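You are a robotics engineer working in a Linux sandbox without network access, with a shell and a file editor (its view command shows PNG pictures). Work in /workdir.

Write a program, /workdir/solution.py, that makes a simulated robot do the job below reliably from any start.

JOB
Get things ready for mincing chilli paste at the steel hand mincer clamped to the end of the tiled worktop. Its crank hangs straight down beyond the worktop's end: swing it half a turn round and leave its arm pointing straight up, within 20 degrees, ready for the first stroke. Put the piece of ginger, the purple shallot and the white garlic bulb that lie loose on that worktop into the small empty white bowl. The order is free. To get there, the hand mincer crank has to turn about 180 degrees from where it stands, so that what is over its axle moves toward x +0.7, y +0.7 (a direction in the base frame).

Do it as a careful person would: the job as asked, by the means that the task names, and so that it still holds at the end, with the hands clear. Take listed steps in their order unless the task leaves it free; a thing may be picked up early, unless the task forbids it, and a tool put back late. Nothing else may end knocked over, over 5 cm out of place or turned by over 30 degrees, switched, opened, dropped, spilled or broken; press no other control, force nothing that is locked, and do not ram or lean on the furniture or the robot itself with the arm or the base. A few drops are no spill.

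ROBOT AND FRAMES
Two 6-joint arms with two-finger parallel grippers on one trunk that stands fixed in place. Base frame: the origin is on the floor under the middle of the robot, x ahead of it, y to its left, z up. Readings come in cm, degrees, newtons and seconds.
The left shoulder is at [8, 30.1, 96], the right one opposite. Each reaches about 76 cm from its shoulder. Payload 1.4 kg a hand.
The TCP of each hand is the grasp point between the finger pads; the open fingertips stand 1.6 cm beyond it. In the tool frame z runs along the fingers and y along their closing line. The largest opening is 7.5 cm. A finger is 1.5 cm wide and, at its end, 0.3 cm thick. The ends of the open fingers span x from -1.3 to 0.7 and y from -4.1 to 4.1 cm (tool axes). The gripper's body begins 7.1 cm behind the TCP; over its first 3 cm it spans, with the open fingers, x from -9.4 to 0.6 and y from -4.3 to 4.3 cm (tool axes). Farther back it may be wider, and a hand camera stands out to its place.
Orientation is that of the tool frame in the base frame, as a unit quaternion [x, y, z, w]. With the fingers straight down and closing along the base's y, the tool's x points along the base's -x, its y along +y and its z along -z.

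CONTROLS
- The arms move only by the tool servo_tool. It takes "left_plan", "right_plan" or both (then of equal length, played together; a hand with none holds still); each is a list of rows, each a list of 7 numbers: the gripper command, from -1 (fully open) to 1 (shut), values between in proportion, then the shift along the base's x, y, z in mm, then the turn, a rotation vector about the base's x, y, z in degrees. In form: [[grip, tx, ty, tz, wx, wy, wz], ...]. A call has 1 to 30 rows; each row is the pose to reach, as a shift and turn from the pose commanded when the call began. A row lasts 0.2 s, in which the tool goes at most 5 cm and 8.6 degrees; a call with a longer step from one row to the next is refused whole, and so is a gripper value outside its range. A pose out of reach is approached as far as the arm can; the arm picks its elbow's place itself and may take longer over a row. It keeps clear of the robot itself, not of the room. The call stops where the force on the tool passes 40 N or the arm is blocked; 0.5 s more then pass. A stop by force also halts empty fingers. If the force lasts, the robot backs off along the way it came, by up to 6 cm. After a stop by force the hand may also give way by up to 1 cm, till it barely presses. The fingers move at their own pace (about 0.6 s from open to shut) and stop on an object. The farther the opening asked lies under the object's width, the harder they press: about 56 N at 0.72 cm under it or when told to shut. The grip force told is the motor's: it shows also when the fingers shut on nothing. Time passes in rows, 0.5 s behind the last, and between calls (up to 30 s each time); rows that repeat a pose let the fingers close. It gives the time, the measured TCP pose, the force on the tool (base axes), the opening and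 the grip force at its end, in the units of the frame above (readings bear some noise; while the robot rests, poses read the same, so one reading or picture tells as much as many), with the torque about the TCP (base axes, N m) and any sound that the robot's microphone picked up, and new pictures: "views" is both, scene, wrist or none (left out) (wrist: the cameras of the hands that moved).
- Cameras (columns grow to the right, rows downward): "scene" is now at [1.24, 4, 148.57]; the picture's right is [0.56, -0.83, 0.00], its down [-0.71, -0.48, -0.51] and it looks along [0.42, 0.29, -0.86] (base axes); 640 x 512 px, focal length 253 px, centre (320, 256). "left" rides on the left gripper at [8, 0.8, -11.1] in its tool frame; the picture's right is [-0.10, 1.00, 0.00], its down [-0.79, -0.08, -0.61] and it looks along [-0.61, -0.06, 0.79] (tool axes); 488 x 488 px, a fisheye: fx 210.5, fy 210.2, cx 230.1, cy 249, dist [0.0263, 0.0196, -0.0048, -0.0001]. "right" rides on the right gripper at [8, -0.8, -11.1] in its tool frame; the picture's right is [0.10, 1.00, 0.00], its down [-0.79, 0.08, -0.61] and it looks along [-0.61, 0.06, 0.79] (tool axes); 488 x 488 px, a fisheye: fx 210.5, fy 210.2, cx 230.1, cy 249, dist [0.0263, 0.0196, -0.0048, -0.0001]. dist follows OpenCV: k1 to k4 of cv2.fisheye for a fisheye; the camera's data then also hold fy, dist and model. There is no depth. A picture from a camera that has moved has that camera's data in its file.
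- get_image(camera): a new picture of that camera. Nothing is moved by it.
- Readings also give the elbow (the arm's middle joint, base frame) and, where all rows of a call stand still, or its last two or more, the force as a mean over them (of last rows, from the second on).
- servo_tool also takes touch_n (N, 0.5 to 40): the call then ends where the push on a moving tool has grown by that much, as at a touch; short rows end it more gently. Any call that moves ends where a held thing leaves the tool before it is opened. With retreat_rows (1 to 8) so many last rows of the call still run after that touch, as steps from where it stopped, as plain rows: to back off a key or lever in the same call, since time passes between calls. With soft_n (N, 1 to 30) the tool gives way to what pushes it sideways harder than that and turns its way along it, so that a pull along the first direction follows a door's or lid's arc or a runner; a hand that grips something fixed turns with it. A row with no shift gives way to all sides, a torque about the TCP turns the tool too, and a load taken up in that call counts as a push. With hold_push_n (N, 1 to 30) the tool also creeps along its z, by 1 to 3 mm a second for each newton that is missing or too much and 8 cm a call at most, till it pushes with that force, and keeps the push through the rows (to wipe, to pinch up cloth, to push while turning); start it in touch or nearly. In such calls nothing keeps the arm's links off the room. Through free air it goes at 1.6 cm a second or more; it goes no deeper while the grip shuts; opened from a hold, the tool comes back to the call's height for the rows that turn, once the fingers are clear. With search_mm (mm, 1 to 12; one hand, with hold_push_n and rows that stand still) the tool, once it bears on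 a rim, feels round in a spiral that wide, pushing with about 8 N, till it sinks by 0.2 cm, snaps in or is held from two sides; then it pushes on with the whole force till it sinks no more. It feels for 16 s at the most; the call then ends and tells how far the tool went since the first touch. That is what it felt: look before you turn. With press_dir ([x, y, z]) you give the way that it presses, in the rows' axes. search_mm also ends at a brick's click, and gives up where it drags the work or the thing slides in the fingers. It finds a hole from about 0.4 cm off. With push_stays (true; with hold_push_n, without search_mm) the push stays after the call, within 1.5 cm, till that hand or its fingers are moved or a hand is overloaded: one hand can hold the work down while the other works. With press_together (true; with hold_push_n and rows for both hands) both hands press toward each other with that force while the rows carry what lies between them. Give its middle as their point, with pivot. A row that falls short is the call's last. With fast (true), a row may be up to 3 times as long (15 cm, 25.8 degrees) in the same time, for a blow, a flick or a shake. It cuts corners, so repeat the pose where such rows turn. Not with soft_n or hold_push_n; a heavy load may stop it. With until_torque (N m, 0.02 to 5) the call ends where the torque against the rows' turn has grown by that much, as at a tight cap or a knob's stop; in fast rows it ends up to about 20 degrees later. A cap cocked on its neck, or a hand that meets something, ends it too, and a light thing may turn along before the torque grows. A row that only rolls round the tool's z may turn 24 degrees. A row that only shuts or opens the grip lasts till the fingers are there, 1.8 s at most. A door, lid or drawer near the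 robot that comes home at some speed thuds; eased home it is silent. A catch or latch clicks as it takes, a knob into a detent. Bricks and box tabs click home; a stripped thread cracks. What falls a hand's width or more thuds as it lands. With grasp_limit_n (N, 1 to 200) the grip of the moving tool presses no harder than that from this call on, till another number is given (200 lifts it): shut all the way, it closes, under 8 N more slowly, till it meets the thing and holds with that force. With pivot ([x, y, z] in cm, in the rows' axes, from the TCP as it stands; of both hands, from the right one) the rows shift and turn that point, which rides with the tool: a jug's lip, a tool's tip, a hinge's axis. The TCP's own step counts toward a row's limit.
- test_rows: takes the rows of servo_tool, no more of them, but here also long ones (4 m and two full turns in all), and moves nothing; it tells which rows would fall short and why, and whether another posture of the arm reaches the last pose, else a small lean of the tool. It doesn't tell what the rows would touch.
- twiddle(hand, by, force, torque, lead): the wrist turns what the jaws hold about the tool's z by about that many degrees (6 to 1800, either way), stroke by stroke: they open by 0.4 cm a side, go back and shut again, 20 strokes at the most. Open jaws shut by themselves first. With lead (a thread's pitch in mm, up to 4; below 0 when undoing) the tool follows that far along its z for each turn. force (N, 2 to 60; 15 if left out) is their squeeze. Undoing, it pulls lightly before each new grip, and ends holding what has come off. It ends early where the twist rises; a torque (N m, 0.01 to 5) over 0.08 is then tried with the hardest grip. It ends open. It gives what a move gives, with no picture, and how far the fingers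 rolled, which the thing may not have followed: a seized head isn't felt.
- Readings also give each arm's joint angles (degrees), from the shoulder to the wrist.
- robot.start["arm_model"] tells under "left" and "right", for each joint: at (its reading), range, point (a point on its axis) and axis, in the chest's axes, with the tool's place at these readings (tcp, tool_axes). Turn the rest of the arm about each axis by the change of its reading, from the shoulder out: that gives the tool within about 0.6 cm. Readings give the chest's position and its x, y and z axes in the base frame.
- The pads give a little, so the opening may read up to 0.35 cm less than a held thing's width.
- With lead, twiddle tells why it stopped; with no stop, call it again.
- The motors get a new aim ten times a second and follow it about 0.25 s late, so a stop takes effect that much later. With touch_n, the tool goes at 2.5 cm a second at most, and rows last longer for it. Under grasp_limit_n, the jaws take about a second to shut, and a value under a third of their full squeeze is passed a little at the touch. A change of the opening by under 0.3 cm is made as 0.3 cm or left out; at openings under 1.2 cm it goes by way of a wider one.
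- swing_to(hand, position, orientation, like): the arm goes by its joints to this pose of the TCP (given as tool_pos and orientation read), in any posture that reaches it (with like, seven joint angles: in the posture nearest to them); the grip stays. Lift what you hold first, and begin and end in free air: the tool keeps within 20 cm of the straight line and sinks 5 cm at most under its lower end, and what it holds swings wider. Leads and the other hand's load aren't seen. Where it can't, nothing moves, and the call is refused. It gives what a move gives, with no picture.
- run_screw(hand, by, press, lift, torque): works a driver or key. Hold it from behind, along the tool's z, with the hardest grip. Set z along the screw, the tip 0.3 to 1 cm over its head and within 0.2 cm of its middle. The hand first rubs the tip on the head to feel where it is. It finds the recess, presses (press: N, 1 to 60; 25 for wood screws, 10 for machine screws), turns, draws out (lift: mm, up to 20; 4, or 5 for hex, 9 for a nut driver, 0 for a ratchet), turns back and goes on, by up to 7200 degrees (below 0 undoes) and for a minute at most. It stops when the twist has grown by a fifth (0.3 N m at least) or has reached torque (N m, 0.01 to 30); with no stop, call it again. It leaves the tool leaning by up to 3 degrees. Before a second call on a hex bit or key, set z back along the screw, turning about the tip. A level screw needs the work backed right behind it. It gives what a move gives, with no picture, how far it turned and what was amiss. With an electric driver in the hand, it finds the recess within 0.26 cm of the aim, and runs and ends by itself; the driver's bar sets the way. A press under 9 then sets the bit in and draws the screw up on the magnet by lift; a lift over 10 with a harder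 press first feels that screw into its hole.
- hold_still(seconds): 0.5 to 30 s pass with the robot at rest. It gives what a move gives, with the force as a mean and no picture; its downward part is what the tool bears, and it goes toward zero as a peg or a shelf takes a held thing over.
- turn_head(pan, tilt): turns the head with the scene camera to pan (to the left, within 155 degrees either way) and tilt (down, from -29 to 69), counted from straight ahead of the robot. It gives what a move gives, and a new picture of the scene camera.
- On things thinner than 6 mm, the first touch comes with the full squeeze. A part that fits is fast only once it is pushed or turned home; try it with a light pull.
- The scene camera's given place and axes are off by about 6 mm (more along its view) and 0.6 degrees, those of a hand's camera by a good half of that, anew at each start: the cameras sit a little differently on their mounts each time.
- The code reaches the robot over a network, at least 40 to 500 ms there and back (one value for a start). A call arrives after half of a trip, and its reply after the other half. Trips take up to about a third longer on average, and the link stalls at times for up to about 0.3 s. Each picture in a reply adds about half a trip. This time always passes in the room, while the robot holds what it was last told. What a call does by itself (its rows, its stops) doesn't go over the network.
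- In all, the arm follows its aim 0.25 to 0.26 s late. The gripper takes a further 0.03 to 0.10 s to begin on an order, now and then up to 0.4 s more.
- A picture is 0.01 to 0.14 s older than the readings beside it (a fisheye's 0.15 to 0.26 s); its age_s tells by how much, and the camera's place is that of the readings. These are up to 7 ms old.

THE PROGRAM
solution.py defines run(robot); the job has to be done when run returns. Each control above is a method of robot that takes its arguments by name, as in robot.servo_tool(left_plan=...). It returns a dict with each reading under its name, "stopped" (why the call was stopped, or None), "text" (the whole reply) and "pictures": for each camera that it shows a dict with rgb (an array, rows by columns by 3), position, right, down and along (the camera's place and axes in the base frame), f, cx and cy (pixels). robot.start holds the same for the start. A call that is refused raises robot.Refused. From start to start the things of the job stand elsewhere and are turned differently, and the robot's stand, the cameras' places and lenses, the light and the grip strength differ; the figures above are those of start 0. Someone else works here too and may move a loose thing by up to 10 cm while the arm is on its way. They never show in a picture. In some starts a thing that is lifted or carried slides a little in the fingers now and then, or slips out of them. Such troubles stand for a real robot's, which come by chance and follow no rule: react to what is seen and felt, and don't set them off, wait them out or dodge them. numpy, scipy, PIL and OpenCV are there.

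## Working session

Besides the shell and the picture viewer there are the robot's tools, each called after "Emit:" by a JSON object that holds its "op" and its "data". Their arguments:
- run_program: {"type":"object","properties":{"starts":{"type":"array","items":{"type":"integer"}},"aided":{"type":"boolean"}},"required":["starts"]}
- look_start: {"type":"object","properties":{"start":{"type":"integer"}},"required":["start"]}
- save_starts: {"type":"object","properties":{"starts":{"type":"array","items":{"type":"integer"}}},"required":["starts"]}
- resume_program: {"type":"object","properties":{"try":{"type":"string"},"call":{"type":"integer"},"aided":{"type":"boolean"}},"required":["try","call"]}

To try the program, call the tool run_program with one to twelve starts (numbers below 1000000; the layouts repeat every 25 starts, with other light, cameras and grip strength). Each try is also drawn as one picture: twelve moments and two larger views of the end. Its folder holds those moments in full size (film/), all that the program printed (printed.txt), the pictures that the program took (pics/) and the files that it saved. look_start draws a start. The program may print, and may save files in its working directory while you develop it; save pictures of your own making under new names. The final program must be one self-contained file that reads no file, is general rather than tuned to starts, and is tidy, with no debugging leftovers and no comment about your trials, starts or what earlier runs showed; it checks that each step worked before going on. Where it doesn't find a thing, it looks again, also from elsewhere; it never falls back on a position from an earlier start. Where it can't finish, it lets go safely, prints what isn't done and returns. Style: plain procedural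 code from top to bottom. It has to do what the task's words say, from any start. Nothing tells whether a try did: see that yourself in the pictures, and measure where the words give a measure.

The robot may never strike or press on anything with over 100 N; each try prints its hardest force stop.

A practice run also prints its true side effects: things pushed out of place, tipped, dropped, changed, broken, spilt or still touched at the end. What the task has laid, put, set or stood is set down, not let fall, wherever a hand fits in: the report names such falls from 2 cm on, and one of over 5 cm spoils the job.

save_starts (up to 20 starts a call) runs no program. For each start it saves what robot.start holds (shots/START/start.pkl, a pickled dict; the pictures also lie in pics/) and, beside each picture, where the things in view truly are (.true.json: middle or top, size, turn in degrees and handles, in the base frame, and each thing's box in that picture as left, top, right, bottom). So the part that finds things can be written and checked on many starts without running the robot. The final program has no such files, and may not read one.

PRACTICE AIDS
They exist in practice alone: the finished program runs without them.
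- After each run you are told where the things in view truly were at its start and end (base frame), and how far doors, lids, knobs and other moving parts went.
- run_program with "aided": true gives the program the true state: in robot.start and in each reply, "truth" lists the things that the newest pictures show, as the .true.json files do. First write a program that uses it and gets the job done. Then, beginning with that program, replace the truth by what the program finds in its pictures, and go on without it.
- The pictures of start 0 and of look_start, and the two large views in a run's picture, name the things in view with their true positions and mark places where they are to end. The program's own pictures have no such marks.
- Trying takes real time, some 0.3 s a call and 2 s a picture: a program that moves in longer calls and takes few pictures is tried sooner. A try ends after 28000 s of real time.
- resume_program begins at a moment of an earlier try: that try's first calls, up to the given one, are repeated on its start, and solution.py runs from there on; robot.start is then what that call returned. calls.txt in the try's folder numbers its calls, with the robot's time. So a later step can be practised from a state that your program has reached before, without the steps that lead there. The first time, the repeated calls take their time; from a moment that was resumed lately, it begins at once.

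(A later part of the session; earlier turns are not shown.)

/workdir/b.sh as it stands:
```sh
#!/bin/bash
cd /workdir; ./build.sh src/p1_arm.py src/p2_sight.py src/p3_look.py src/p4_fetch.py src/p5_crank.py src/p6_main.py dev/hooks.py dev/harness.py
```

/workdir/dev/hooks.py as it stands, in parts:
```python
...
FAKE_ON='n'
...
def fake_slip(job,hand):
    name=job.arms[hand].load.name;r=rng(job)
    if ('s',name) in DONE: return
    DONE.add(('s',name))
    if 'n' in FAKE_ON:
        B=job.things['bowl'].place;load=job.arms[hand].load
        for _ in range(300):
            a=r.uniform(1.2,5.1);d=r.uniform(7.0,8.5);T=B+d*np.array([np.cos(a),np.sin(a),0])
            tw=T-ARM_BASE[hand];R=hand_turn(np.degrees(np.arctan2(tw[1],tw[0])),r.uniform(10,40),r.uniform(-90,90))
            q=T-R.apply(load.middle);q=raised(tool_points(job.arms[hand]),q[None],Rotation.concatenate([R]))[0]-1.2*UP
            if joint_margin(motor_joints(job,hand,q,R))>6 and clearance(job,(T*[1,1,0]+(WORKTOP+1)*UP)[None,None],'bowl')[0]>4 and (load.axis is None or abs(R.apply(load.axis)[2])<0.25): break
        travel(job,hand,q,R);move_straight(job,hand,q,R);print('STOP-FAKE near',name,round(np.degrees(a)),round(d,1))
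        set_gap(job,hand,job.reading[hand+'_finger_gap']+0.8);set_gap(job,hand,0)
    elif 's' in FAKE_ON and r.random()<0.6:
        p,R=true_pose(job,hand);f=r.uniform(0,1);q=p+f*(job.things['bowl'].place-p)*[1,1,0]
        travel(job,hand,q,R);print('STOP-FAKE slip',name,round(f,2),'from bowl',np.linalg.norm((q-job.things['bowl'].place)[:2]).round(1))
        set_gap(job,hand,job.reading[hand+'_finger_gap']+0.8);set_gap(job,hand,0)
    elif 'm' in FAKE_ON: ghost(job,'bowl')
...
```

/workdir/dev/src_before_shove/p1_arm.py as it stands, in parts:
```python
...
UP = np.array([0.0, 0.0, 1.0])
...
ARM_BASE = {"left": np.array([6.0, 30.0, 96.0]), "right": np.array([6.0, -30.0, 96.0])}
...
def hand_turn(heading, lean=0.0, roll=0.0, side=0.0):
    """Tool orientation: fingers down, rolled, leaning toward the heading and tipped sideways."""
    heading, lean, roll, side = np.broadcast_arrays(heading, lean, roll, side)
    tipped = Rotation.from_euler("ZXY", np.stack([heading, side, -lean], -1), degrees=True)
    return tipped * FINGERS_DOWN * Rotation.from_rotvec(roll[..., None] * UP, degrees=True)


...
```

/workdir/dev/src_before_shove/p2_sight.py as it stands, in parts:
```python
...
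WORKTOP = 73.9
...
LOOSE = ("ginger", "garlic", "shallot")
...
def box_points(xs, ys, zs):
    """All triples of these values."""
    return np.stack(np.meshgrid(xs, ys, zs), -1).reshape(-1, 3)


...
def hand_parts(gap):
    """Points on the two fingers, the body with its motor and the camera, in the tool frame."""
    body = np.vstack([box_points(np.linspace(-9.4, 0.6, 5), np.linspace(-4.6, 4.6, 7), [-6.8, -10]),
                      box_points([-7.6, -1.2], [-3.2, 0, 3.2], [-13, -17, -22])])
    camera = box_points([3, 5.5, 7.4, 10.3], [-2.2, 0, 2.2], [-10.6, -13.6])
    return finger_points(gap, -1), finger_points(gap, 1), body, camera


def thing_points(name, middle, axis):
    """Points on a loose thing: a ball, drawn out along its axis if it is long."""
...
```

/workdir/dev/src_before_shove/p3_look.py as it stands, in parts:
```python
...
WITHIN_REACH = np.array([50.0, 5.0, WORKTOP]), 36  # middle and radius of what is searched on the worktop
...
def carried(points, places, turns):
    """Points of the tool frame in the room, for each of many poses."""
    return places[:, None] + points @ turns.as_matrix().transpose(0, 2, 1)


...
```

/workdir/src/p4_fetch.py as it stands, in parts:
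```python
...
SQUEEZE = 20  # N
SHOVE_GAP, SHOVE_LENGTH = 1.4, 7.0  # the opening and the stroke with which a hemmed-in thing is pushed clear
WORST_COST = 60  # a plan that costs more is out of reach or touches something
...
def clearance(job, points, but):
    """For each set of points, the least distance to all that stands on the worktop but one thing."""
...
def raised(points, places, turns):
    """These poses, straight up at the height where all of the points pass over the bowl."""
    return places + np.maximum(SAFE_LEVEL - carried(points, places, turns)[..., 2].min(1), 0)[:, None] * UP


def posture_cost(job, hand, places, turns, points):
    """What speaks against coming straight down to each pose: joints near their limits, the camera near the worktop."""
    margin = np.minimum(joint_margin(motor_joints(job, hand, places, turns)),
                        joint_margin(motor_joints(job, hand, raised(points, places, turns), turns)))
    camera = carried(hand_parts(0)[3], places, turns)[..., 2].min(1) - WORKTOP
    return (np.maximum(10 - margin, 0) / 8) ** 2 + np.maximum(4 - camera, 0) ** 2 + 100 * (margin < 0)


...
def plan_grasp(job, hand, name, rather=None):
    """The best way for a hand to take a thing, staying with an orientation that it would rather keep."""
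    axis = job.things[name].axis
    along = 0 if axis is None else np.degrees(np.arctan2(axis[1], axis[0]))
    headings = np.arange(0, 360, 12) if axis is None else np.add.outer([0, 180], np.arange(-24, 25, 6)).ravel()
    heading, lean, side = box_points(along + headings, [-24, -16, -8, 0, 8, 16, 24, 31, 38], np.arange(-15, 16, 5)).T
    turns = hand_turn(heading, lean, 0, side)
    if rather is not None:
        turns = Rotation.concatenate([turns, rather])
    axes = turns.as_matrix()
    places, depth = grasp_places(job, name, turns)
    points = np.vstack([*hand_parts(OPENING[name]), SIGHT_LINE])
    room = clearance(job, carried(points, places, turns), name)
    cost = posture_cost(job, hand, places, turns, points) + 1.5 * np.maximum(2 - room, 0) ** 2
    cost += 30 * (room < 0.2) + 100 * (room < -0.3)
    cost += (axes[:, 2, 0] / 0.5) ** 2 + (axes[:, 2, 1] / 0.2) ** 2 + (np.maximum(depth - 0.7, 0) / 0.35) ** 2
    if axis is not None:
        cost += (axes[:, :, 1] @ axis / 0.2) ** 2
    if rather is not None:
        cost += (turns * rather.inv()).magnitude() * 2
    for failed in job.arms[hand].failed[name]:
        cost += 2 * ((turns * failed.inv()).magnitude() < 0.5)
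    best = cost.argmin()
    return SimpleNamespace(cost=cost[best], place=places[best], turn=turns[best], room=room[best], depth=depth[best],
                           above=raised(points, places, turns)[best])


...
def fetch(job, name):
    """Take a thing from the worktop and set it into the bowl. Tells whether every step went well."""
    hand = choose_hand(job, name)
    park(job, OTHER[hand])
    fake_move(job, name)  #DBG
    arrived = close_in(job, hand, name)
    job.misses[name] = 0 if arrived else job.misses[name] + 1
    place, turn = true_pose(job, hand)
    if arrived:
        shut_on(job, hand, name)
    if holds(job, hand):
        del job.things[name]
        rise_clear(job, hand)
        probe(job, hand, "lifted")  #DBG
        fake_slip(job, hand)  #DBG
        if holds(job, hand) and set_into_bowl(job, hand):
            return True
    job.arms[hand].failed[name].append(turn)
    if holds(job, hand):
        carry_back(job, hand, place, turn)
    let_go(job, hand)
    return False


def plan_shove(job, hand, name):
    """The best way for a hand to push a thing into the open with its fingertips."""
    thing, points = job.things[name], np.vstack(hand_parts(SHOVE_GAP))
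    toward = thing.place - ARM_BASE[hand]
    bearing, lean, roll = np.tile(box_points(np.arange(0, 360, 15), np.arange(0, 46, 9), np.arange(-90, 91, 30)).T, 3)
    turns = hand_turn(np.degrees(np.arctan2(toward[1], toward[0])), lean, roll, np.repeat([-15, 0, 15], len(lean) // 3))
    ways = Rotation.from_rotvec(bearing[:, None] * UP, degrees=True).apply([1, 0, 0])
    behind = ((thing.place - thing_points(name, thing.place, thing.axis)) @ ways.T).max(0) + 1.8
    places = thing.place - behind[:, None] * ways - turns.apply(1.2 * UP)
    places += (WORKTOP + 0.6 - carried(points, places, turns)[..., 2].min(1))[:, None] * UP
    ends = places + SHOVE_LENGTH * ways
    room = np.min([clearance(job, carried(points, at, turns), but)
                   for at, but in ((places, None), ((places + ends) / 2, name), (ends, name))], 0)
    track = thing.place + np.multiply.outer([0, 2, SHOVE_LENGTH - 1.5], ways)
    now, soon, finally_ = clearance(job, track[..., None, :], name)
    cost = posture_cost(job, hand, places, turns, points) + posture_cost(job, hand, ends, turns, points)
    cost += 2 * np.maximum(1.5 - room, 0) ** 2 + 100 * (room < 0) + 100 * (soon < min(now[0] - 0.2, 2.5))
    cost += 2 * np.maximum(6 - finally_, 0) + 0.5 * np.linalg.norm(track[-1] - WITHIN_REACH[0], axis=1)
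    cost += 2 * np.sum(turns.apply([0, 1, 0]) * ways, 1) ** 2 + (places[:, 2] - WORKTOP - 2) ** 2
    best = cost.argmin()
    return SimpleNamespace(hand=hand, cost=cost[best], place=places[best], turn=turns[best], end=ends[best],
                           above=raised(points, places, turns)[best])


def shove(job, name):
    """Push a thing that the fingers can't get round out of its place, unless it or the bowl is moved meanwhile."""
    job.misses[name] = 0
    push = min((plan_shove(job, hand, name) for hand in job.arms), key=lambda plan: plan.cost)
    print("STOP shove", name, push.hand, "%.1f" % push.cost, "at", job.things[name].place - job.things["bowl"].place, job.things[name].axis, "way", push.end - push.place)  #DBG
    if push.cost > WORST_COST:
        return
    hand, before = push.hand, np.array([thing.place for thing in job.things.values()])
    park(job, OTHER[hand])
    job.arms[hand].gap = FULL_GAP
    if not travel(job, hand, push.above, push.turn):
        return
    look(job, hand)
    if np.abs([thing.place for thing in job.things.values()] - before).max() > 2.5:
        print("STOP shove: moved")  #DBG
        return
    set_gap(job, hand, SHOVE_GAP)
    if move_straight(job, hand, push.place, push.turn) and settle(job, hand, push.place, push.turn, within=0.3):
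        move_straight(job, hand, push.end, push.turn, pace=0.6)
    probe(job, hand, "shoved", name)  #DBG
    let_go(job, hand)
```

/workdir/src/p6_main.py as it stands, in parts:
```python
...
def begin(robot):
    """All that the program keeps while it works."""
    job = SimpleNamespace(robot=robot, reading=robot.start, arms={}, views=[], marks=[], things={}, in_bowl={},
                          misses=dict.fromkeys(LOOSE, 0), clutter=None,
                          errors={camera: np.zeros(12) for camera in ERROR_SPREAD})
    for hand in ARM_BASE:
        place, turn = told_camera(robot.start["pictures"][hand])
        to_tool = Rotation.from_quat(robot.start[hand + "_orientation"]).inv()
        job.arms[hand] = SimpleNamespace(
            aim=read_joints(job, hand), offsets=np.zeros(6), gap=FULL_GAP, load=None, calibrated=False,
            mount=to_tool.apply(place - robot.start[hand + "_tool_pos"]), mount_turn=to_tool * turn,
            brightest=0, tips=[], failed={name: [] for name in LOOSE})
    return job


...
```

```bash
cd /workdir; python3 - <<'P'
p='src/p4_fetch.py';s=open(p).read()
a=s.index('def plan_shove');b=s.index('def shove(')
s=s[:a]+'''def plan_shove(job, hand, name):
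    """The best way for a hand to push a thing into the open with its fingertips."""
    thing, points = job.things[name], np.vstack(hand_parts(SHOVE_GAP))
    toward = thing.place - ARM_BASE[hand]
    postures = box_points(np.arange(0, 56, 9), np.arange(-105, 106, 35), np.arange(-30, 31, 15))
    bearings = np.arange(24) * np.pi / 12
    turns = hand_turn(np.degrees(np.arctan2(toward[1], toward[0])), *np.repeat(postures, len(bearings), 0).T)
    ways = np.tile(np.c_[np.cos(bearings), np.sin(bearings), 0 * bearings], (len(postures), 1))
    behind = ((thing.place - thing_points(name, thing.place, thing.axis)) @ ways.T).max(0) + 1.8
    places = thing.place - behind[:, None] * ways - turns.apply(1.2 * UP)
    places += (WORKTOP + 0.6 - carried(points, places, turns)[..., 2].min(1))[:, None] * UP
    ends = places + SHOVE_LENGTH * ways
    room = np.min([clearance(job, carried(points, at, turns), but)
                   for at, but in ((places, None), ((places + ends) / 2, name), (ends, name))], 0)
    track = thing.place + np.multiply.outer([0, 2, SHOVE_LENGTH - 1.5], ways)
    room_now, room_soon, room_then = clearance(job, track[..., None, :], name)
    astray = np.linalg.norm(track - WITHIN_REACH[0], axis=2)
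    cost = posture_cost(job, hand, places, turns, points) + posture_cost(job, hand, ends, turns, points)
    cost += 2 * np.maximum(1.5 - room, 0) ** 2 + 2 * np.maximum(7 - room_then, 0) + 0.5 * astray[-1]
    cost += 100 * ((room < 0) | (room_soon < np.minimum(room_now - 0.2, 2.5)) | (astray[-1] > np.maximum(astray[0], 14)))
    cost += 2 * np.sum(turns.apply([0, 1, 0]) * ways, 1) ** 2 + (places[:, 2] - WORKTOP - 2) ** 2
    best = cost.argmin()
    return SimpleNamespace(hand=hand, cost=cost[best], place=places[best], turn=turns[best], end=ends[best],
                           above=raised(points, places, turns)[best])


'''+s[b:]
s=s.replace('SHOVE_LENGTH = 1.4, 7.0','SHOVE_LENGTH = 1.4, 9.0')
s=s.replace('cost += 30 * (room < 0.2) + 100 * (room < -0.3)','cost += 30 * (room < 0.2) + 100 * (room < (-0.3 if name in job.shoved else 0.7))')
s=s.replace('''    job.misses[name] = 0
    push =''','''    job.misses[name] = 0
    job.shoved.add(name)
    push =''')
open(p,'w').write(s)
p='src/p6_main.py';s=open(p).read()
s=s.replace("misses=dict.fromkeys(LOOSE, 0), clutter=None,","misses=dict.fromkeys(LOOSE, 0), shoved=set(), clutter=None,")
open(p,'w').write(s)
P
python3 dev/shove_test.py 54
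```

```text
ginger B [66.8  4.1] a 211 d 7.1 grasp 167 room -2.2 shove 9.7 right [-6.4  6.4] to [55.4  5.7] then 3 room 1.8 1.5s
ginger B [58.3  6. ] a 72 d 8.9 grasp 155 room -1.9 shove 40.1 left [-8.7  2.3] to [53.7 16.4] then 4 room 1.2 1.4s
ginger B [63.1 -1.1] a 260 d 6.3 grasp 178 room -3.5 shove 119.9 right [-8.7  2.3] to [54.8 -5.4] then 5 room 1.0 1.4s
ginger B [66.5 -5.5] a 108 d 9.0 grasp 129 room 0.2 shove 9.0 left [-8.7 -2.3] to [56.5  1.2] then 2 room 2.0 1.4s
ginger B [62.8  2.8] a 206 d 7.5 grasp 161 room -1.7 shove 5.0 right [-6.4  6.4] to [50.8  4.8] then 3 room 1.5 1.4s
ginger B [66.8  4.1] a 288 d 8.5 grasp 273 room -1.4 shove 116.3 right [9. 0.] to [76.9 -4. ] then 123 room 1.9 1.4s
ginger B [58.9  2.6] a 177 d 9.1 grasp 26 room 0.7 shove 3.8 right [-2.3  8.7] to [47.8 10.3] then 1 room 1.8 1.3s
ginger B [63.1 -1.1] a 149 d 8.1 grasp 130 room 0.3 shove 6.1 left [-6.4 -6.4] to [50.9 -2.2] then 3 room 1.2 1.4s
ginger B [59.9 -4.5] a 88 d 8.9 grasp 150 room -1.3 shove 7.8 left [-9.  0.] to [52.8  4.4] then 4 room 1.2 1.4s
ginger B [62.8  2.8] a 122 d 9.1 grasp 28 room 0.8 shove 6.3 left [-8.7 -2.3] to [50.7  8.5] then 0 room 1.9 1.4s
ginger B [59.6  5.3] a 159 d 6.9 grasp 166 room -2.1 shove 12.2 left [-2.3 -8.7] to [51.3  0.5] then 7 room 0.9 1.2s
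ginger B [58.9  2.6] a 198 d 7.2 grasp 165 room -2.6 shove 7.8 right [-4.5  7.8] to [48.3  6.8] then 3 room 1.6 1.2s
shallot B [66.5 -5.5] a 92 d 8.3 grasp 120 room 1.2 shove 13.6 left [-9.  0.] to [58.7  2.8] then 2 room 2.2 1.3s
ginger B [59.9 -4.5] a 291 d 9.3 grasp 121 room 0.2 shove 16.1 right [-8.7 -2.3] to [ 56.  -15.1] then 2 room 1.6 1.4s
ginger B [58.3  6. ] a 228 d 9.3 grasp 26 room 0.7 shove 3.6 right [-7.8  4.5] to [45.6  2.9] then 0 room 4.1 1.2s
shallot B [63.1 -1.1] a 283 d 6.7 grasp 143 room 0.8 shove 120.3 right [-8.7 -2.3] to [57.3 -9.6] then 1 room 2.0 1.2s
ginger B [66.5 -5.5] a 268 d 8.9 grasp 141 room 0.8 shove 26.0 right [-8.7  2.3] to [ 58.9 -12.5] then 12 room 0.7 1.3s
ginger B [59.3  0.9] a 121 d 8.8 grasp 28 room 0.8 shove 4.2 left [-8.7 -2.3] to [47.5  6.6] then 0 room 1.8 1.3s
shallot B [62.8  2.8] a 277 d 6.3 grasp 157 room -0.5 shove 120.2 right [-8.7 -2.3] to [56.3 -5.4] then 2 room 1.8 1.3s
ginger B [66.8  4.1] a 206 d 6.3 grasp 179 room -3.1 shove 116.9 right [-6.4  6.4] to [55.8  6.6] then 3 room 1.1 1.3s
ginger B [58.3  6. ] a 72 d 8.7 grasp 155 room -1.9 shove 39.9 left [-8.7  2.3] to [53.7 16.2] then 4 room 1.1 1.3s
garlic B [59.6  5.3] a 276 d 6.4 grasp 25 room 0.8 shove 117.6 right [-8.7 -2.3] to [53.1 -3. ] then 1 room 2.1 1.3s
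ginger B [63.1 -1.1] a 285 d 8.1 grasp 158 room -1.8 shove 40.5 right [-8.7 -2.3] to [ 57.9 -10.8] then 3 room 1.2 1.4s
ginger B [66.5 -5.5] a 123 d 9.1 grasp 26 room 0.7 shove 6.3 left [-8.7 -2.3] to [54.3  0.2] then 2 room 2.4 1.4s
ginger B [62.8  2.8] a 133 d 7.6 grasp 158 room -1.5 shove 5.8 left [-7.8 -4.5] to [51.1  4.6] then 2 room 2.2 1.3s
ginger B [58.9  2.6] a 78 d 8.9 grasp 148 room -1.2 shove 14.6 left [-9.  0.] to [53.2 11.3] then 3 room 1.4 1.2s
ginger B [63.1 -1.1] a 254 d 6.2 grasp 179 room -3.4 shove 120.1 right [-8.7  2.3] to [54.2 -5.2] then 4 room 1.2 1.1s
garlic B [66.5 -5.5] a 86 d 8.4 grasp 125 room 1.6 shove 115.0 left [8.7 2.3] to [74.3  4.8] then 123 room 2.2 1.0s
ginger B [59.9 -4.5] a 262 d 6.4 grasp 176 room -3.0 shove 120.6 right [-8.7  2.3] to [51.8 -8.9] then 4 room 1.2 1.3s
ginger B [62.8  2.8] a 165 d 7.8 grasp 157 room -2.1 shove 6.7 left [-4.5 -7.8] to [51.5 -1.6] then 2 room 1.9 1.4s
hemmed 30 of 54 shovable 21 then free 21
```

```bash
cd /workdir; python3 - <<'P'
p='dev/hooks.py';s=open(p).read()
s=s.replace("    if 'n' in FAKE_ON:\n","    if 'n' in FAKE_ON and name=='ginger':\n").replace("d=r.uniform(7.0,8.5)","d=r.uniform(7.3,8.6)")
open(p,'w').write(s)
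P
./b.sh
cat >> solution.py <<'P'
def raise_crank(job): return True
P
```

```text
1462 solution.py
```

Emit:
{"op": "run_program", "data": {"starts": [50,53,54,55,56,58,59,60], "aided": true}}

```text
start 50: the program ran to its end; ended at 294 s after 187 calls; force stops 0; side effects: none; picture: runs/030_start50/film.png
truly, at the start (base frame, cm): hand mincer crank middle [58.4, 53.3, 79.6], turned to 0.0 degrees (shut 0.0, open 360.0); ginger middle [40.6, 16.4, 75.2], turned -30.0 degrees; sauce bowl middle [57.4, 4.9, 76.7], turned -162.0 degrees; shallot middle [41.3, 3.8, 75.4], turned 162.0 degrees; garlic middle [46.1, -2.3, 75.8], turned -40.0 degrees; chilli middle [53.6, 33.8, 74.4], turned 6.0 degrees; chilli middle [53.2, 28.5, 74.5], turned 165.0 degrees; chilli middle [58.5, 38.0, 74.5], turned -109.0 degrees; chilli middle [63.1, 27.2, 75.2], turned -150.0 degrees
truly, at the end (base frame, cm): hand mincer crank middle [58.4, 53.3, 79.6], turned to 0.0 degrees (shut 0.0, open 360.0); ginger middle [58.6, 5.5, 78.1], turned 144.0 degrees; sauce bowl middle [57.4, 4.8, 76.7], turned -162.0 degrees; shallot middle [57.2, 7.7, 76.8], turned 164.0 degrees; garlic middle [57.2, 2.1, 77.3], turned -36.0 degrees; chilli middle [53.6, 33.8, 74.4], turned 6.0 degrees; chilli middle [53.2, 28.5, 74.5], turned 165.0 degrees; chilli middle [58.5, 38.0, 74.5], turned -109.0 degrees; chilli middle [63.1, 27.2, 75.2], turned -150.0 degrees; chilli middle [65.6, 26.3, 75.3], turned 40.0 degrees; plastic dish middle [65.8, 24.7, 75.0], turned -135.0 degrees
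truly, parts that move: hand mincer crank turns from 0 (shut) to 360 (open) degrees: 0 at the start, 0 to 0 on the way, 0 at the end; dry goods cupboard left door turns from 0 (shut) to 105 (open) degrees: 0 at the start, 0 to 0 on the way, 0 at the end
STOP-FAKE near ginger 148 8.0
FETCH FAILED ginger
FETCH FAILED ginger
FETCH FAILED ginger
STOP shove ginger left 6.1 at [-5.43  5.28 -4.25] [0.29 0.96 0.  ] way [-7.79 -4.5   0.  ]

start 53: the program ran to its end; ended at 333 s after 200 calls; force stops 0; side effects: none; picture: runs/030_start53/film.png
truly, at the start (base frame, cm): hand mincer crank middle [58.4, 53.3, 79.6], turned to 0.0 degrees (shut 0.0, open 360.0); ginger middle [42.4, 12.6, 75.2], turned 55.0 degrees; sauce bowl middle [62.8, 2.8, 76.7], turned 129.0 degrees; shallot middle [37.1, 5.7, 75.4], turned 77.0 degrees; garlic middle [45.0, 3.2, 75.8], turned 81.0 degrees; chilli middle [53.6, 33.8, 74.4], turned 6.0 degrees; chilli middle [53.2, 28.5, 74.5], turned 165.0 degrees; chilli middle [58.5, 38.0, 74.5], turned -109.0 degrees; chilli middle [63.1, 27.2, 75.2], turned -150.0 degrees; chilli middle [65.6, 26.3, 75.3], turned 40.0 degrees
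truly, at the end (base frame, cm): hand mincer crank middle [58.4, 53.3, 79.6], turned to 0.0 degrees (shut 0.0, open 360.0); ginger middle [57.1, 2.8, 75.2], turned 61.0 degrees; sauce bowl middle [63.2, 2.0, 76.7], turned 140.0 degrees; shallot middle [65.8, 0.2, 76.7], turned -62.0 degrees; garlic middle [63.0, 2.1, 77.3], turned 15.0 degrees; chilli middle [53.6, 33.8, 74.4], turned 6.0 degrees; chilli middle [53.2, 28.5, 74.5], turned 165.0 degrees; chilli middle [58.5, 38.0, 74.5], turned -109.0 degrees; chilli middle [63.1, 27.2, 75.2], turned -150.0 degrees; chilli middle [65.6, 26.3, 75.3], turned 40.0 degrees; plastic dish middle [65.8, 24.8, 75.0], turned -135.0 degrees
truly, parts that move: hand mincer crank turns from 0 (shut) to 360 (open) degrees: 0 at the start, 0 to 0 on the way, 0 at the end
STOP-FAKE near ginger 119 7.3
FETCH FAILED ginger
FETCH FAILED ginger
FETCH FAILED ginger
STOP shove ginger right 15.7 at [-5.32  3.85 -4.25] [-0.72 -0.69  0.  ] way [-4.5  -7.79  0.  ]
FETCH FAILED ginger
FETCH FAILED ginger
STOP shove ginger right 121.6 at [-5.76  0.81 -4.25] [0.54 0.84 0.  ] way [-2.33  8.69  0.  ]
FETCH FAILED ginger
FETCH FAILED ginger
STOP shove ginger right 121.7 at [-5.75  0.83 -4.25] [0.55 0.83 0.  ] way [-2.33  8.69  0.  ]
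FETCH FAILED ginger
FETCH FAILED ginger
Not done: the ginger is not seen in the bowl.

start 54: the program ran to its end; ended at 249 s after 155 calls; force stops 0; side effects: none; picture: runs/030_start54/film.png
truly, at the start (base frame, cm): hand mincer crank middle [61.9, 49.8, 79.6], turned to 0.0 degrees (shut 0.0, open 360.0); ginger middle [47.2, 14.8, 75.2], turned -111.0 degrees; sauce bowl middle [57.3, -4.3, 76.7], turned 102.0 degrees; shallot middle [50.8, 9.3, 75.4], turned 115.0 degrees; garlic middle [42.3, 3.3, 75.8], turned 114.0 degrees; chilli middle [56.8, 24.9, 74.5], turned 165.0 degrees; chilli middle [57.1, 30.3, 74.4], turned 6.0 degrees; chilli middle [62.0, 34.5, 74.5], turned -109.0 degrees
truly, at the end (base frame, cm): hand mincer crank middle [61.9, 49.8, 79.6], turned to 0.0 degrees (shut 0.0, open 360.0); ginger middle [58.1, -4.2, 78.2], turned -123.0 degrees; sauce bowl middle [57.1, -4.2, 76.7], turned 99.0 degrees; shallot middle [58.2, -6.7, 76.7], turned 66.0 degrees; garlic middle [54.6, -4.6, 77.3], turned -25.0 degrees; chilli middle [57.1, 30.3, 74.4], turned 6.0 degrees; chilli middle [56.8, 24.9, 74.5], turned 165.0 degrees; chilli middle [62.0, 34.5, 74.5], turned -109.0 degrees; chilli middle [66.7, 23.7, 75.2], turned -150.0 degrees
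truly, parts that move: hand mincer crank turns from 0 (shut) to 360 (open) degrees: 0 at the start, 0 to 0 on the way, 0 at the end
STOP-FAKE near ginger 103 8.1
FETCH FAILED ginger
STOP-REACH 144 ["left hand out of reach, approached as far as the arm can: row 1 (row 1: the arm can't take that pose from this posture; short by 0.0 cm and 4.0 degrees)"]

start 55: the program ran to its end; ended at 308 s after 163 calls; force stops 0; side effects: shallot on the floor; picture: runs/030_start55/film.png
truly, at the start (base frame, cm): hand mincer crank middle [58.4, 53.3, 79.6], turned to 0.0 degrees (shut 0.0, open 360.0); ginger middle [45.0, 20.6, 75.2], turned -80.0 degrees; sauce bowl middle [51.3, 8.3, 76.7], turned -121.0 degrees; shallot middle [38.5, 4.9, 75.4], turned 128.0 degrees; garlic middle [54.0, -3.8, 75.8], turned 137.0 degrees; chilli middle [53.2, 28.5, 74.5], turned 165.0 degrees; chilli middle [53.6, 33.8, 74.4], turned 6.0 degrees; chilli middle [58.5, 38.0, 74.5], turned -109.0 degrees; chilli middle [63.1, 27.2, 75.2], turned -150.0 degrees
truly, at the end (base frame, cm): hand mincer crank middle [58.4, 53.3, 79.6], turned to 0.0 degrees (shut 0.0, open 360.0); ginger middle [50.5, 6.7, 76.7], turned 151.0 degrees; sauce bowl middle [51.4, 8.4, 76.7], turned -120.0 degrees; shallot middle [48.8, -41.5, 1.2], turned 9.0 degrees; garlic middle [53.0, 10.6, 77.3], turned 118.0 degrees; chilli middle [53.2, 28.5, 74.5], turned 165.0 degrees; chilli middle [53.6, 33.8, 74.4], turned 6.0 degrees; chilli middle [66.4, 23.7, 75.3], turned -131.0 degrees; chilli middle [63.1, 27.2, 75.2], turned -150.0 degrees; plastic dish middle [65.8, 24.7, 75.0], turned -135.0 degrees; chilli middle [68.9, 22.5, 75.2], turned 62.0 degrees; chilli middle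 [65.6, 26.3, 75.3], turned 40.0 degrees; chilli middle [58.5, 38.0, 74.5], turned -109.0 degrees; orange half middle [80.5, 6.2, 76.3], turned -135.0 degrees; orange half middle [82.4, 13.3, 76.3], turned -135.0 degrees; plate middle [83.4, 9.2, 75.0], turned -135.0 degrees
truly, parts that move: hand mincer crank turns from 0 (shut) to 360 (open) degrees: 0 at the start, 0 to 0 on the way, 0 at the end
STOP-FAKE near ginger 227 7.8
FETCH FAILED ginger
Not done: the shallot is not seen in the bowl.

start 56: the program ran to its end; ended at 292 s after 173 calls; force stops 0; side effects: none; picture: runs/030_start56/film.png
truly, at the start (base frame, cm): hand mincer crank middle [61.9, 49.8, 79.6], turned to 0.0 degrees (shut 0.0, open 360.0); ginger middle [49.0, 12.7, 75.2], turned 157.0 degrees; sauce bowl middle [64.6, -1.8, 76.7], turned -163.0 degrees; shallot middle [53.9, 6.5, 75.4], turned -77.0 degrees; garlic middle [45.7, 2.8, 75.8], turned -11.0 degrees; chilli middle [56.8, 24.9, 74.5], turned 165.0 degrees; chilli middle [57.1, 30.3, 74.4], turned 6.0 degrees; chilli middle [62.0, 34.5, 74.5], turned -109.0 degrees; chilli middle [66.7, 23.7, 75.2], turned -150.0 degrees
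truly, at the end (base frame, cm): hand mincer crank middle [61.9, 49.8, 79.6], turned to 0.0 degrees (shut 0.0, open 360.0); ginger middle [62.7, -2.5, 77.0], turned 116.0 degrees; sauce bowl middle [64.6, -1.8, 76.7], turned -163.0 degrees; shallot middle [67.2, -3.3, 76.7], turned -78.0 degrees; garlic middle [64.9, 0.7, 77.3], turned -131.0 degrees; chilli middle [57.1, 30.3, 74.4], turned 6.0 degrees; chilli middle [56.8, 24.9, 74.5], turned 165.0 degrees; chilli middle [62.0, 34.5, 74.5], turned -109.0 degrees; chilli middle [66.7, 23.7, 75.2], turned -150.0 degrees
truly, parts that move: hand mincer crank turns from 0 (shut) to 360 (open) degrees: 0 at the start, 0 to 0 on the way, 0 at the end
STOP-FAKE near ginger 126 7.5
FETCH FAILED ginger
STOP-REACH 162 ["left hand out of reach, approached as far as the arm can: row 1 (row 1: the arm can't take that pose from this posture; short by 0.0 cm and 3.0 degrees)"]

start 58: the program ran to its end; ended at 268 s after 187 calls; force stops 0; side effects: none; picture: runs/030_start58/film.png
truly, at the start (base frame, cm): hand mincer crank middle [61.9, 49.8, 79.6], turned to 0.0 degrees (shut 0.0, open 360.0); ginger middle [43.2, 12.0, 75.2], turned -127.0 degrees; sauce bowl middle [60.9, 3.6, 76.7], turned 50.0 degrees; shallot middle [48.6, 9.2, 75.4], turned -71.0 degrees; garlic middle [48.6, -1.1, 75.8], turned 167.0 degrees; chilli middle [56.8, 24.9, 74.5], turned 165.0 degrees; chilli middle [57.1, 30.3, 74.4], turned 6.0 degrees; chilli middle [62.0, 34.5, 74.5], turned -109.0 degrees; chilli middle [66.7, 23.7, 75.2], turned -150.0 degrees
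truly, at the end (base frame, cm): hand mincer crank middle [61.9, 49.8, 79.6], turned to 0.0 degrees (shut 0.0, open 360.0); ginger middle [54.9, 1.2, 75.2], turned -73.0 degrees; sauce bowl middle [61.0, 3.6, 76.7], turned 50.0 degrees; shallot middle [59.0, 3.8, 76.7], turned -117.0 degrees; garlic middle [63.5, 2.8, 77.3], turned -41.0 degrees; chilli middle [57.1, 30.3, 74.4], turned 6.0 degrees; chilli middle [56.8, 24.9, 74.5], turned 165.0 degrees; chilli middle [62.0, 34.5, 74.5], turned -109.0 degrees; chilli middle [66.7, 23.7, 75.2], turned -150.0 degrees
truly, parts that move: hand mincer crank turns from 0 (shut) to 360 (open) degrees: 0 at the start, 0 to 0 on the way, 0 at the end
STOP-FAKE near ginger 184 7.5
FETCH FAILED ginger
FETCH FAILED ginger
FETCH FAILED ginger
STOP shove ginger left 115.7 at [-5.84 -2.27 -4.25] [-0.48  0.88  0.  ] way [-6.36  6.36  0.  ]
FETCH FAILED ginger
FETCH FAILED ginger
STOP shove ginger left 115.3 at [-5.9  -2.24 -4.25] [-0.47  0.88  0.  ] way [-6.36  6.36  0.  ]
FETCH FAILED ginger
FETCH FAILED ginger
STOP shove ginger left 115.2 at [-5.94 -2.21 -4.25] [-0.47  0.88  0.  ] way [-6.36  6.36  0.  ]
FETCH FAILED ginger
FETCH FAILED ginger
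Not done: the ginger is not seen in the bowl.

start 59: the program ran to its end; ended at 279 s after 190 calls; force stops 0; side effects: none; picture: runs/030_start59/film.png
truly, at the start (base frame, cm): hand mincer crank middle [61.9, 49.8, 79.6], turned to 0.0 degrees (shut 0.0, open 360.0); ginger middle [49.0, 15.5, 75.2], turned 174.0 degrees; sauce bowl middle [61.0, -0.8, 76.7], turned 80.0 degrees; shallot middle [39.3, 7.6, 75.4], turned 99.0 degrees; garlic middle [44.9, 0.5, 75.8], turned 108.0 degrees; chilli middle [56.8, 24.9, 74.5], turned 165.0 degrees; chilli middle [57.1, 30.3, 74.4], turned 6.0 degrees; chilli middle [62.0, 34.5, 74.5], turned -109.0 degrees
truly, at the end (base frame, cm): hand mincer crank middle [61.9, 49.8, 79.6], turned to 0.0 degrees (shut 0.0, open 360.0); ginger middle [60.0, 0.3, 78.5], turned 84.0 degrees; sauce bowl middle [60.7, -0.6, 76.7], turned 82.0 degrees; shallot middle [57.9, 0.1, 76.7], turned 72.0 degrees; garlic middle [63.2, -1.0, 77.3], turned -158.0 degrees; chilli middle [57.1, 30.3, 74.4], turned 6.0 degrees; chilli middle [56.8, 24.9, 74.5], turned 165.0 degrees; chilli middle [62.0, 34.5, 74.5], turned -109.0 degrees; chilli middle [66.7, 23.7, 75.2], turned -150.0 degrees
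truly, parts that move: hand mincer crank turns from 0 (shut) to 360 (open) degrees: 0 at the start, 0 to 0 on the way, 0 at the end
STOP-FAKE near ginger 181 7.7
FETCH FAILED ginger
FETCH FAILED shallot
FETCH FAILED ginger

start 60: the program ran to its end; ended at 249 s after 158 calls; force stops 0; side effects: none; picture: runs/030_start60/film.png
truly, at the start (base frame, cm): hand mincer crank middle [65.5, 53.3, 79.6], turned to 0.0 degrees (shut 0.0, open 360.0); ginger middle [58.2, 13.5, 75.2], turned 138.0 degrees; sauce bowl middle [67.0, -1.2, 76.7], turned 110.0 degrees; shallot middle [49.3, 12.4, 75.4], turned 89.0 degrees; garlic middle [43.2, 6.7, 75.8], turned -143.0 degrees; chilli middle [60.3, 28.5, 74.5], turned 165.0 degrees; chilli middle [60.7, 33.8, 74.4], turned 6.0 degrees
truly, at the end (base frame, cm): hand mincer crank middle [65.5, 53.3, 79.6], turned to 0.0 degrees (shut 0.0, open 360.0); ginger middle [66.0, 0.4, 79.3], turned 113.0 degrees; sauce bowl middle [67.4, -1.1, 76.7], turned 103.0 degrees; shallot middle [65.4, 0.1, 76.6], turned -96.0 degrees; garlic middle [70.0, -1.5, 77.4], turned 93.0 degrees; chilli middle [60.7, 33.8, 74.4], turned 6.0 degrees; chilli middle [60.3, 28.5, 74.5], turned 165.0 degrees; chilli middle [65.6, 38.0, 74.5], turned -109.0 degrees
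truly, parts that move: hand mincer crank turns from 0 (shut) to 360 (open) degrees: 0 at the start, 0 to 0 on the way, 0 at the end
STOP-FAKE near ginger 137 7.8
FETCH FAILED ginger
```

```bash
cd /workdir; python3 dev/summ.py 030; for s in 55 59; do echo == $s; grep -v "stock\|^    bowl\|lifted" runs/030_start$s/dbg.txt | cut -c1-170 | head -42; done; grep -A4 "STOP shove" runs/030_start53/dbg.txt | cut -c1-170 | head -5; grep -B2 "STOP shove" runs/030_start53/dbg.txt | cut -c1-170 | head -3; grep "back ginger" runs/030_start53/dbg.txt | cut -c1-80
```

```text
50 gi r1.4 z4.2 ga r2.7 z3.4 sh r2.9 z2.9 down [4.0, 5.0, 6.5] bowl 0.1 0 crank [] fails 3 caught 0 unseen 0 ginger moved [-3.8 -4.8]@144
53 gi r6.2 z1.3 ga r0.2 z3.4 sh r3.2 z2.8 down [4.5, 5.6] bowl 0.9 11 crank [] fails 9 caught 0 unseen 0 ginger moved [ 0. -3.]@141
54 gi r1.0 z4.3 ga r2.5 z3.4 sh r2.7 z2.8 down [4.0, 4.2, 6.8] bowl 0.2 -3 crank [] fails 1 caught 0 unseen 1
55 gi r1.9 z2.8 ga r2.7 z3.4 sh r50.0 z-72.7 down [3.6, 6.3] bowl 0.1 1 crank [] fails 1 caught 0 unseen 0 shallot moved [-8.  -8.2]@42 shallot moved [ 18.3 -38.2]@43
56 gi r2.0 z3.1 ga r2.5 z3.4 sh r3.0 z2.8 down [4.1, 5.5, 6.7] bowl 0.0 0 crank [] fails 1 caught 0 unseen 0
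58 gi r6.6 z1.3 ga r2.6 z3.4 sh r2.0 z2.8 down [3.9, 4.0] bowl 0.1 0 crank [] fails 9 caught 0 unseen 0
59 gi r1.1 z4.6 ga r2.5 z3.4 sh r2.9 z2.8 down [3.5, 4.2, 5.7] bowl 0.4 2 crank [] fails 3 caught 0 unseen 0
60 gi r2.1 z5.4 ga r2.6 z3.5 sh r2.3 z2.7 down [5.1, 5.0, 6.2] bowl 0.4 -7 crank [] fails 1 caught 0 unseen 1
== 55
survey 51.4 ['bowl', 'plate', 'ginger', 'garlic', 'shallot'] {}
  plan ginger left 0.0 -1.5 room 2.1 depth 0.70 fall 0.4 [ -7.  43.  97.  39.   0. -98.] [ -20.   62.   58.   60.    0. -106.]
  plan ginger right 23.3 -1.5 room 1.3 depth 2.15 fall 0.2 [ 52.  70.  49.  20.  -6. -31.] [39. 61. 63. 21. -0.  9.]
  near ginger 2.7 shift [-0.04 -0.02  0.  ] off [ 0.29 -0.14  3.28] landmark [ 0.09 -0.03  0.06]
  near ginger 0 shift [-0.04  0.11  0.  ] off [ 0.05 -0.21  0.1 ] landmark [ 0.06 -0.13  0.07]
STOP-FAKE near ginger 227 7.8
   open ginger from bowl [-9.2 -5.7  1.3] B [51.3  8.3 76.7] -121.0 tcp [-5.5  -4.88  3.37] z [ 0.33 -0.22 -0.92] y [0.94 0.   0.34]
   back ginger from bowl [-9.2 -5.7  1.3] B [51.3  8.3 76.7] -121.0 tcp [-6.35 -4.22  6.97] z [ 0.33 -0.22 -0.92] y [0.94 0.   0.33]
FETCH FAILED ginger
survey 153.5 ['bowl', 'plate', 'garlic', 'ginger'] {}
  plan garlic left 3.8 -0.9 room 1.0 depth 0.95 fall 0.2 [-40.  68.  53.  34. -29. -46.] [-26.  53.  74.  35. -11. -30.]
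  plan garlic right 1.6 -0.3 room 2.4 depth 0.97 fall 0.5 [ 25.  61.  64.  33. -22. -43.] [ 41.  65.  55.  25.   0. -10.]
  near garlic 3.7 shift [0.05 0.03 0.  ] off [0.11 0.09 4.42] landmark [ 0.01 -0.05 -0.02]
  near garlic 0 shift [-0.04  0.01  0.  ] off [0.06 0.02 0.07] landmark [ 0.04 -0.04 -0.02]
  release -0.0 fall 0.5 [ 0.    0.   -2.34]
   first garlic from bowl [0.4 1.  4.3] B [51.3  8.3 76.7] -121.0 tcp [-0.33 -0.25 -0.71] z [ 0.44  0.38 -0.81] y [-0.75  0.66 -0.1 ]
   down garlic from bowl [0.4 0.9 3.6] B [51.3  8.3 76.7] -121.0 tcp [-0.42 -0.31 -1.41] z [ 0.44  0.38 -0.82] y [-0.75  0.66 -0.1 ]
   open ginger from bowl [-9.2 -5.7  1.3] B [51.3  8.3 76.7] -121.0 tcp [-0.39 -0.31 -1.5 ] z [ 0.44  0.37 -0.82] y [-0.75  0.66 -0.1 ]
   back ginger from bowl [-9.2 -5.7  1.3] B [51.3  8.3 76.7] -121.0 tcp [-1.6  -1.51  1.55] z [ 0.44  0.37 -0.82] y [-0.75  0.66 -0.1 ]
   after garlic from bowl [1.6 2.  3.4] B [51.3  8.3 76.7] -121.0 tcp [0.12 0.34 9.25] z [ 0.43  0.37 -0.82] y [-0.75  0.65 -0.1 ]
  plan ginger left 2.9 3.1 room 1.1 depth 1.06 fall 1.8 [-40.  61.  64.  54.  -5.  16.] [-30.  59.  58.  52.  -8.  25.]
  plan ginger right 1.7 5.5 room 1.3 depth 0.78 fall 1.6 [ 55.  69.  55.  60.  24. -81.] [ 32.  63.  57.  37. -17. 105.]
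  near ginger 2.7 shift [ 0.23 -0.    0.  ] off [-0.21  0.32  3.27] landmark [-0.05 -0.1  -0.03]
  near ginger 0 shift [-0.    0.07  0.  ] off [-0.08 -0.01 -0.11] landmark [-0.   -0.13 -0.04]
  release 5.4 fall 1.6 [ 0.   -0.7   0.24]
   first ginger from bowl [-0.4 -0.8  6.8] B [51.3  8.3 76.7] -121.0 tcp [-0.3  -0.79  1.95] z [ 0.47  0.08 -0.88] y [-0.43 -0.85 -0.31]
   down ginger from bowl [-0.5 -0.9  6.3] B [51.3  8.3 76.7] -121.0 tcp [-0.38 -0.87  1.37] z [ 0.47  0.08 -0.88] y [-0.43 -0.85 -0.31]
   open ginger from bowl [-0.9 -1.7  2.8] B [51.4  8.4 76.7] -120.0 tcp [-0.39 -0.92  1.32] z [ 0.47  0.08 -0.88] y [-0.43 -0.85 -0.3 ]
   back ginger from bowl [-0.9 -1.7  2.8] B [51.4  8.4 76.7] -120.0 tcp [-1.66 -1.16  4.54] z [ 0.46  0.08 -0.89] y [-0.43 -0.85 -0.3 ]
   after ginger from bowl [-0.9 -1.7  2.8] B [51.4  8.4 76.7] -120.0 tcp [-4.12 -0.06  4.92] z [ 0.45  0.07 -0.89] y [-0.43 -0.86 -0.28]
survey 306.8 ['bowl', 'plate'] {'garlic': True, 'ginger': True}
Not done: the shallot is not seen in the bowl.
== 59
survey 45.0 ['bowl', 'plate', 'ginger', 'garlic', 'shallot'] {}
  plan ginger left 0.0 2.3 room 3.1 depth 0.68 fall 1.7 [-17.  65.  56.  59.   0.  -4.] [-33.  67.  52.  25.  -2.  67.]
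  plan ginger right 15.7 -0.8 room 3.0 depth 1.71 fall 0.2 [49. 70. 50. 24. 15. 36.] [28. 64. 60. 14. -0. 10.]
  near ginger 2.7 shift [ 0.11 -0.15  0.  ] off [ 0.27 -0.28  3.64] landmark [-0.05  0.06  0.07]
  near ginger 0 shift [ 0.22 -0.05  0.  ] off [-0.22 -0.07 -0.08] landmark [-0.24  0.1   0.08]
STOP-FAKE near ginger 181 7.7
   open ginger from bowl [-6.5 -6.6  1.4] B [61.  -0.9 76.7] 80.0 tcp [-8.02 -0.43  3.26] z [ 0.28 -0.17 -0.94] y [-0.78  0.53 -0.33]
   back ginger from bowl [-6.5 -6.6  1.4] B [61.  -0.9 76.7] 80.0 tcp [-8.88  0.08  6.67] z [ 0.28 -0.17 -0.95] y [-0.79  0.53 -0.32]
FETCH FAILED ginger
survey 87.7 ['bowl', 'plate', 'garlic', 'shallot', 'ginger'] {}
  plan garlic left 0.0 0.3 room 2.3 depth 0.70 fall 0.8 [-42.  57.  70.  53.   0.  90.] [-30.  64.  61.  13.  -1.   9.]
  plan garlic right 0.0 0.3 room 2.4 depth 0.70 fall 0.8 [  44.   60.   65.   55.    0. -100.] [30. 65. 59. 14.  1. -9.]
  near garlic 3.7 shift [-0.04 -0.06  0.  ] off [ 0.14 -0.11  4.34] landmark [-0.04  0.07 -0.28]
  near garlic 0 shift [0.03 0.17 0.  ] off [ 0.04 -0.22  0.04] landmark [-0.11 -0.1  -0.29]
  release 0.2 fall 0.7 [ 1.04 -0.6  -2.1 ]
   first garlic from bowl [ 1.  -0.7  4.4] B [61.  -0.9 76.7] 80.0 tcp [ 0.47 -0.35 -0.94] z [ 0.59 -0.33 -0.74] y [0.59 0.8  0.12]
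   down garlic from bowl [ 0.9 -0.6  3.5] B [61.  -0.9 76.7] 80.0 tcp [ 0.33 -0.27 -1.79] z [ 0.58 -0.33 -0.75] y [0.59 0.8  0.12]
   open ginger from bowl [-6.4 -6.6  1.4] B [60.9 -0.9 76.7] 80.0 tcp [ 0.52 -0.29 -1.64] z [ 0.59 -0.33 -0.74] y [0.59 0.8  0.12]
   back ginger from bowl [-6.4 -6.6  1.4] B [60.9 -0.9 76.7] 80.0 tcp [-1.46  0.78  0.97] z [ 0.57 -0.32 -0.75] y [0.59 0.8  0.12]
   after garlic from bowl [ 1.2 -0.3  3.4] B [60.9 -0.9 76.7] 80.0 tcp [ 0.73 -0.42  9.35] z [ 0.59 -0.33 -0.74] y [0.59 0.8  0.12]
  plan shallot left 0.0 1.9 room 7.6 depth 0.70 fall 2.5 [-31.  47.  91.  42.   0. -31.] [-30.  58.  71.   9.  -0. -10.]
  plan shallot right 0.0 1.4 room 7.5 depth 0.70 fall 2.2 [  55.   61.   63.   56.    0. -101.] [ 27.  65.  56.  21. -20. -44.]
  near shallot 3.1 shift [-0.04  0.01  0.  ] off [0.28 0.   3.83] landmark [ 0.07 -0.08 -0.03]
   open ginger from bowl [-6.4 -6.6  1.4] B [60.9 -0.9 76.7] 80.0 tcp [-21.63   9.26  -2.49] z [ 0.04  0.04 -1.  ] y [-0.41 -0.91 -0.05]
   back ginger from bowl [-6.4 -6.6  1.4] B [60.9 -0.9 76.7] 80.0 tcp [-21.93   8.76   0.85] z [ 0.04  0.02 -1.  ] y [-0.41 -0.91 -0.04]
FETCH FAILED shallot
survey 170.2 ['bowl', 'plate', 'shallot', 'ginger'] {'garlic': True}
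  plan ginger left 130.4 6.5 room 0.2 depth 2.21 fall 0.2 [-45.  66.  58.  23. -24.  -7.] [-26.  57.  66.  20.  22.  46.]
  plan ginger right 127.1 6.7 room 0.3 depth 2.12 fall 0.2 [ 19.  53.  78.  32. -30. -88.] [ 33.  58.  64.  24.   2. -47.]
   open ginger from bowl [-6.4 -6.6  1.4] B [60.9 -0.9 76.7] 80.0 tcp [-30.76 -34.65  19.44] z [ 0.21 -0.   -0.98] y [-0.01  1.   -0.  ]
   back ginger from bowl [-6.4 -6.6  1.4] B [60.9 -0.9 76.7] 80.0 tcp [-31.4  -34.57  23.32] z [ 0.2   0.   -0.98] y [-0.  1.  0.]
FETCH FAILED ginger
survey 179.6 ['bowl', 'plate', 'shallot', 'ginger'] {'garlic': True}
  plan shallot left 0.0 1.9 room 7.3 depth 0.70 fall 2.5 [-31.  47.  90.  43.   0. -31.] [-30.  57.  72.   9.  -0. -10.]
  plan shallot right 0.0 1.4 room 7.2 depth 0.70 fall 2.2 [ 45.  60.  64.  55.   0. 105.] [ 27.  65.  56.  22. -20. -44.]
  near shallot 3.1 shift [-0.03 -0.03  0.  ] off [ 0.22 -0.13  3.7 ] landmark [ 0.04  0.22 -0.05]
  near shallot 0 shift [ 0.01 -0.08  0.  ] off [-0.05  0.01  0.09] landmark [-0.01  0.26 -0.06]
  release 2.1 fall 2.6 [-1.8   0.   -0.91]
   first shallot from bowl [-1.5  0.   5.9] B [60.9 -0.9 76.7] 80.0 tcp [-2.46  0.21  0.27] z [ 0.59 -0.34 -0.74] y [ 0.38  0.92 -0.12]
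   down shallot from bowl [-2.1  0.2  4.2] B [60.8 -0.7 76.9] 80.0 tcp [-3.18  0.74 -1.37] z [ 0.59 -0.34 -0.73] y [ 0.37  0.92 -0.12]
   open ginger from bowl [-6.2 -6.8  1.4] B [60.7 -0.7 77. ] 80.0 tcp [-3.09  0.7  -1.32] z [ 0.59 -0.34 -0.73] y [ 0.37  0.92 -0.12]
   back ginger from bowl [-6.2 -6.9  1.4] B [60.7 -0.6 76.7] 82.0 tcp [-5.04  1.78  1.49] z [ 0.59 -0.33 -0.74] y [ 0.37  0.92 -0.12]
STOP shove ginger right 15.7 at [-5.32  3.85 -4.25] [-0.72 -0.69  0.  ] way [-4.5  -7.79  0.  ]
   shoved ginger from bowl [-6.1  0.9  1.3] B [63.2  2.  76.7] 139.0 tcp [-8.34  1.71 -3.21] z [ 0.82  0.24 -0.52] y [-0.41 -0.4  -0.82]
   open ginger from bowl [-6.1  0.8  1.3] B [63.2  2.  76.7] 140.0 tcp [-8.15  1.62 -2.84] z [ 0.82  0.24 -0.51] y [-0.4  -0.39 -0.83]
   back ginger from bowl [-6.1  0.8  1.3] B [63.2  2.  76.7] 140.0 tcp [-10.69   0.65  -0.86] z [ 0.82  0.23 -0.53] y [-0.41 -0.4  -0.82]
    stock bowl out 0.66187096 (22, 5.96) True in 0.66187096 (22, 5.96) False
    stock ginger out 0.85347116 (0.49, 0.0) True in 0.07651395 None False
survey 216.0 ['bowl', 'plate', 'ginger'] {'garlic': True, 'shallot': True}
STOP shove ginger right 15.7 at [-5.32  3.85 -4.25] [-0.72 -0.69  0.  ] way [-4.5  -7.79  0.  ]
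   back ginger from bowl [-5.4  4.   1.3] B [62.8  2.8 76.7] 129.0 tcp [-5.1   6
   back ginger from bowl [-5.4  4.   1.3] B [62.8  2.8 76.7] 128.0 tcp [-2.7   1
   back ginger from bowl [-5.4  4.   1.3] B [62.8  2.8 76.7] 128.0 tcp [0.12 1.0
   back ginger from bowl [-5.4  4.   1.3] B [62.8  2.8 76.7] 128.0 tcp [ 0.02  3
   back ginger from bowl [-5.4  4.   1.3] B [62.8  2.8 76.7] 128.0 tcp [-32.8   
   back ginger from bowl [-6.1  0.8  1.3] B [63.2  2.  76.7] 140.0 tcp [-10.69  
   back ginger from bowl [-6.1  0.8  1.3] B [63.2  2.  76.7] 140.0 tcp [-35.22 -
   back ginger from bowl [-6.1  0.8  1.3] B [63.2  2.  76.7] 140.0 tcp [-35.44 -
   back ginger from bowl [-6.1  0.8  1.3] B [63.2  2.  76.7] 140.0 tcp [-35.32 -
   back ginger from bowl [-6.1  0.8  1.3] B [63.2  2.  76.7] 140.0 tcp [-35.49 -
   back ginger from bowl [-6.1  0.8  1.3] B [63.2  2.  76.7] 140.0 tcp [-35.42 -
   back ginger from bowl [-6.1  0.8  1.3] B [63.2  2.  76.7] 140.0 tcp [-33.46  
```

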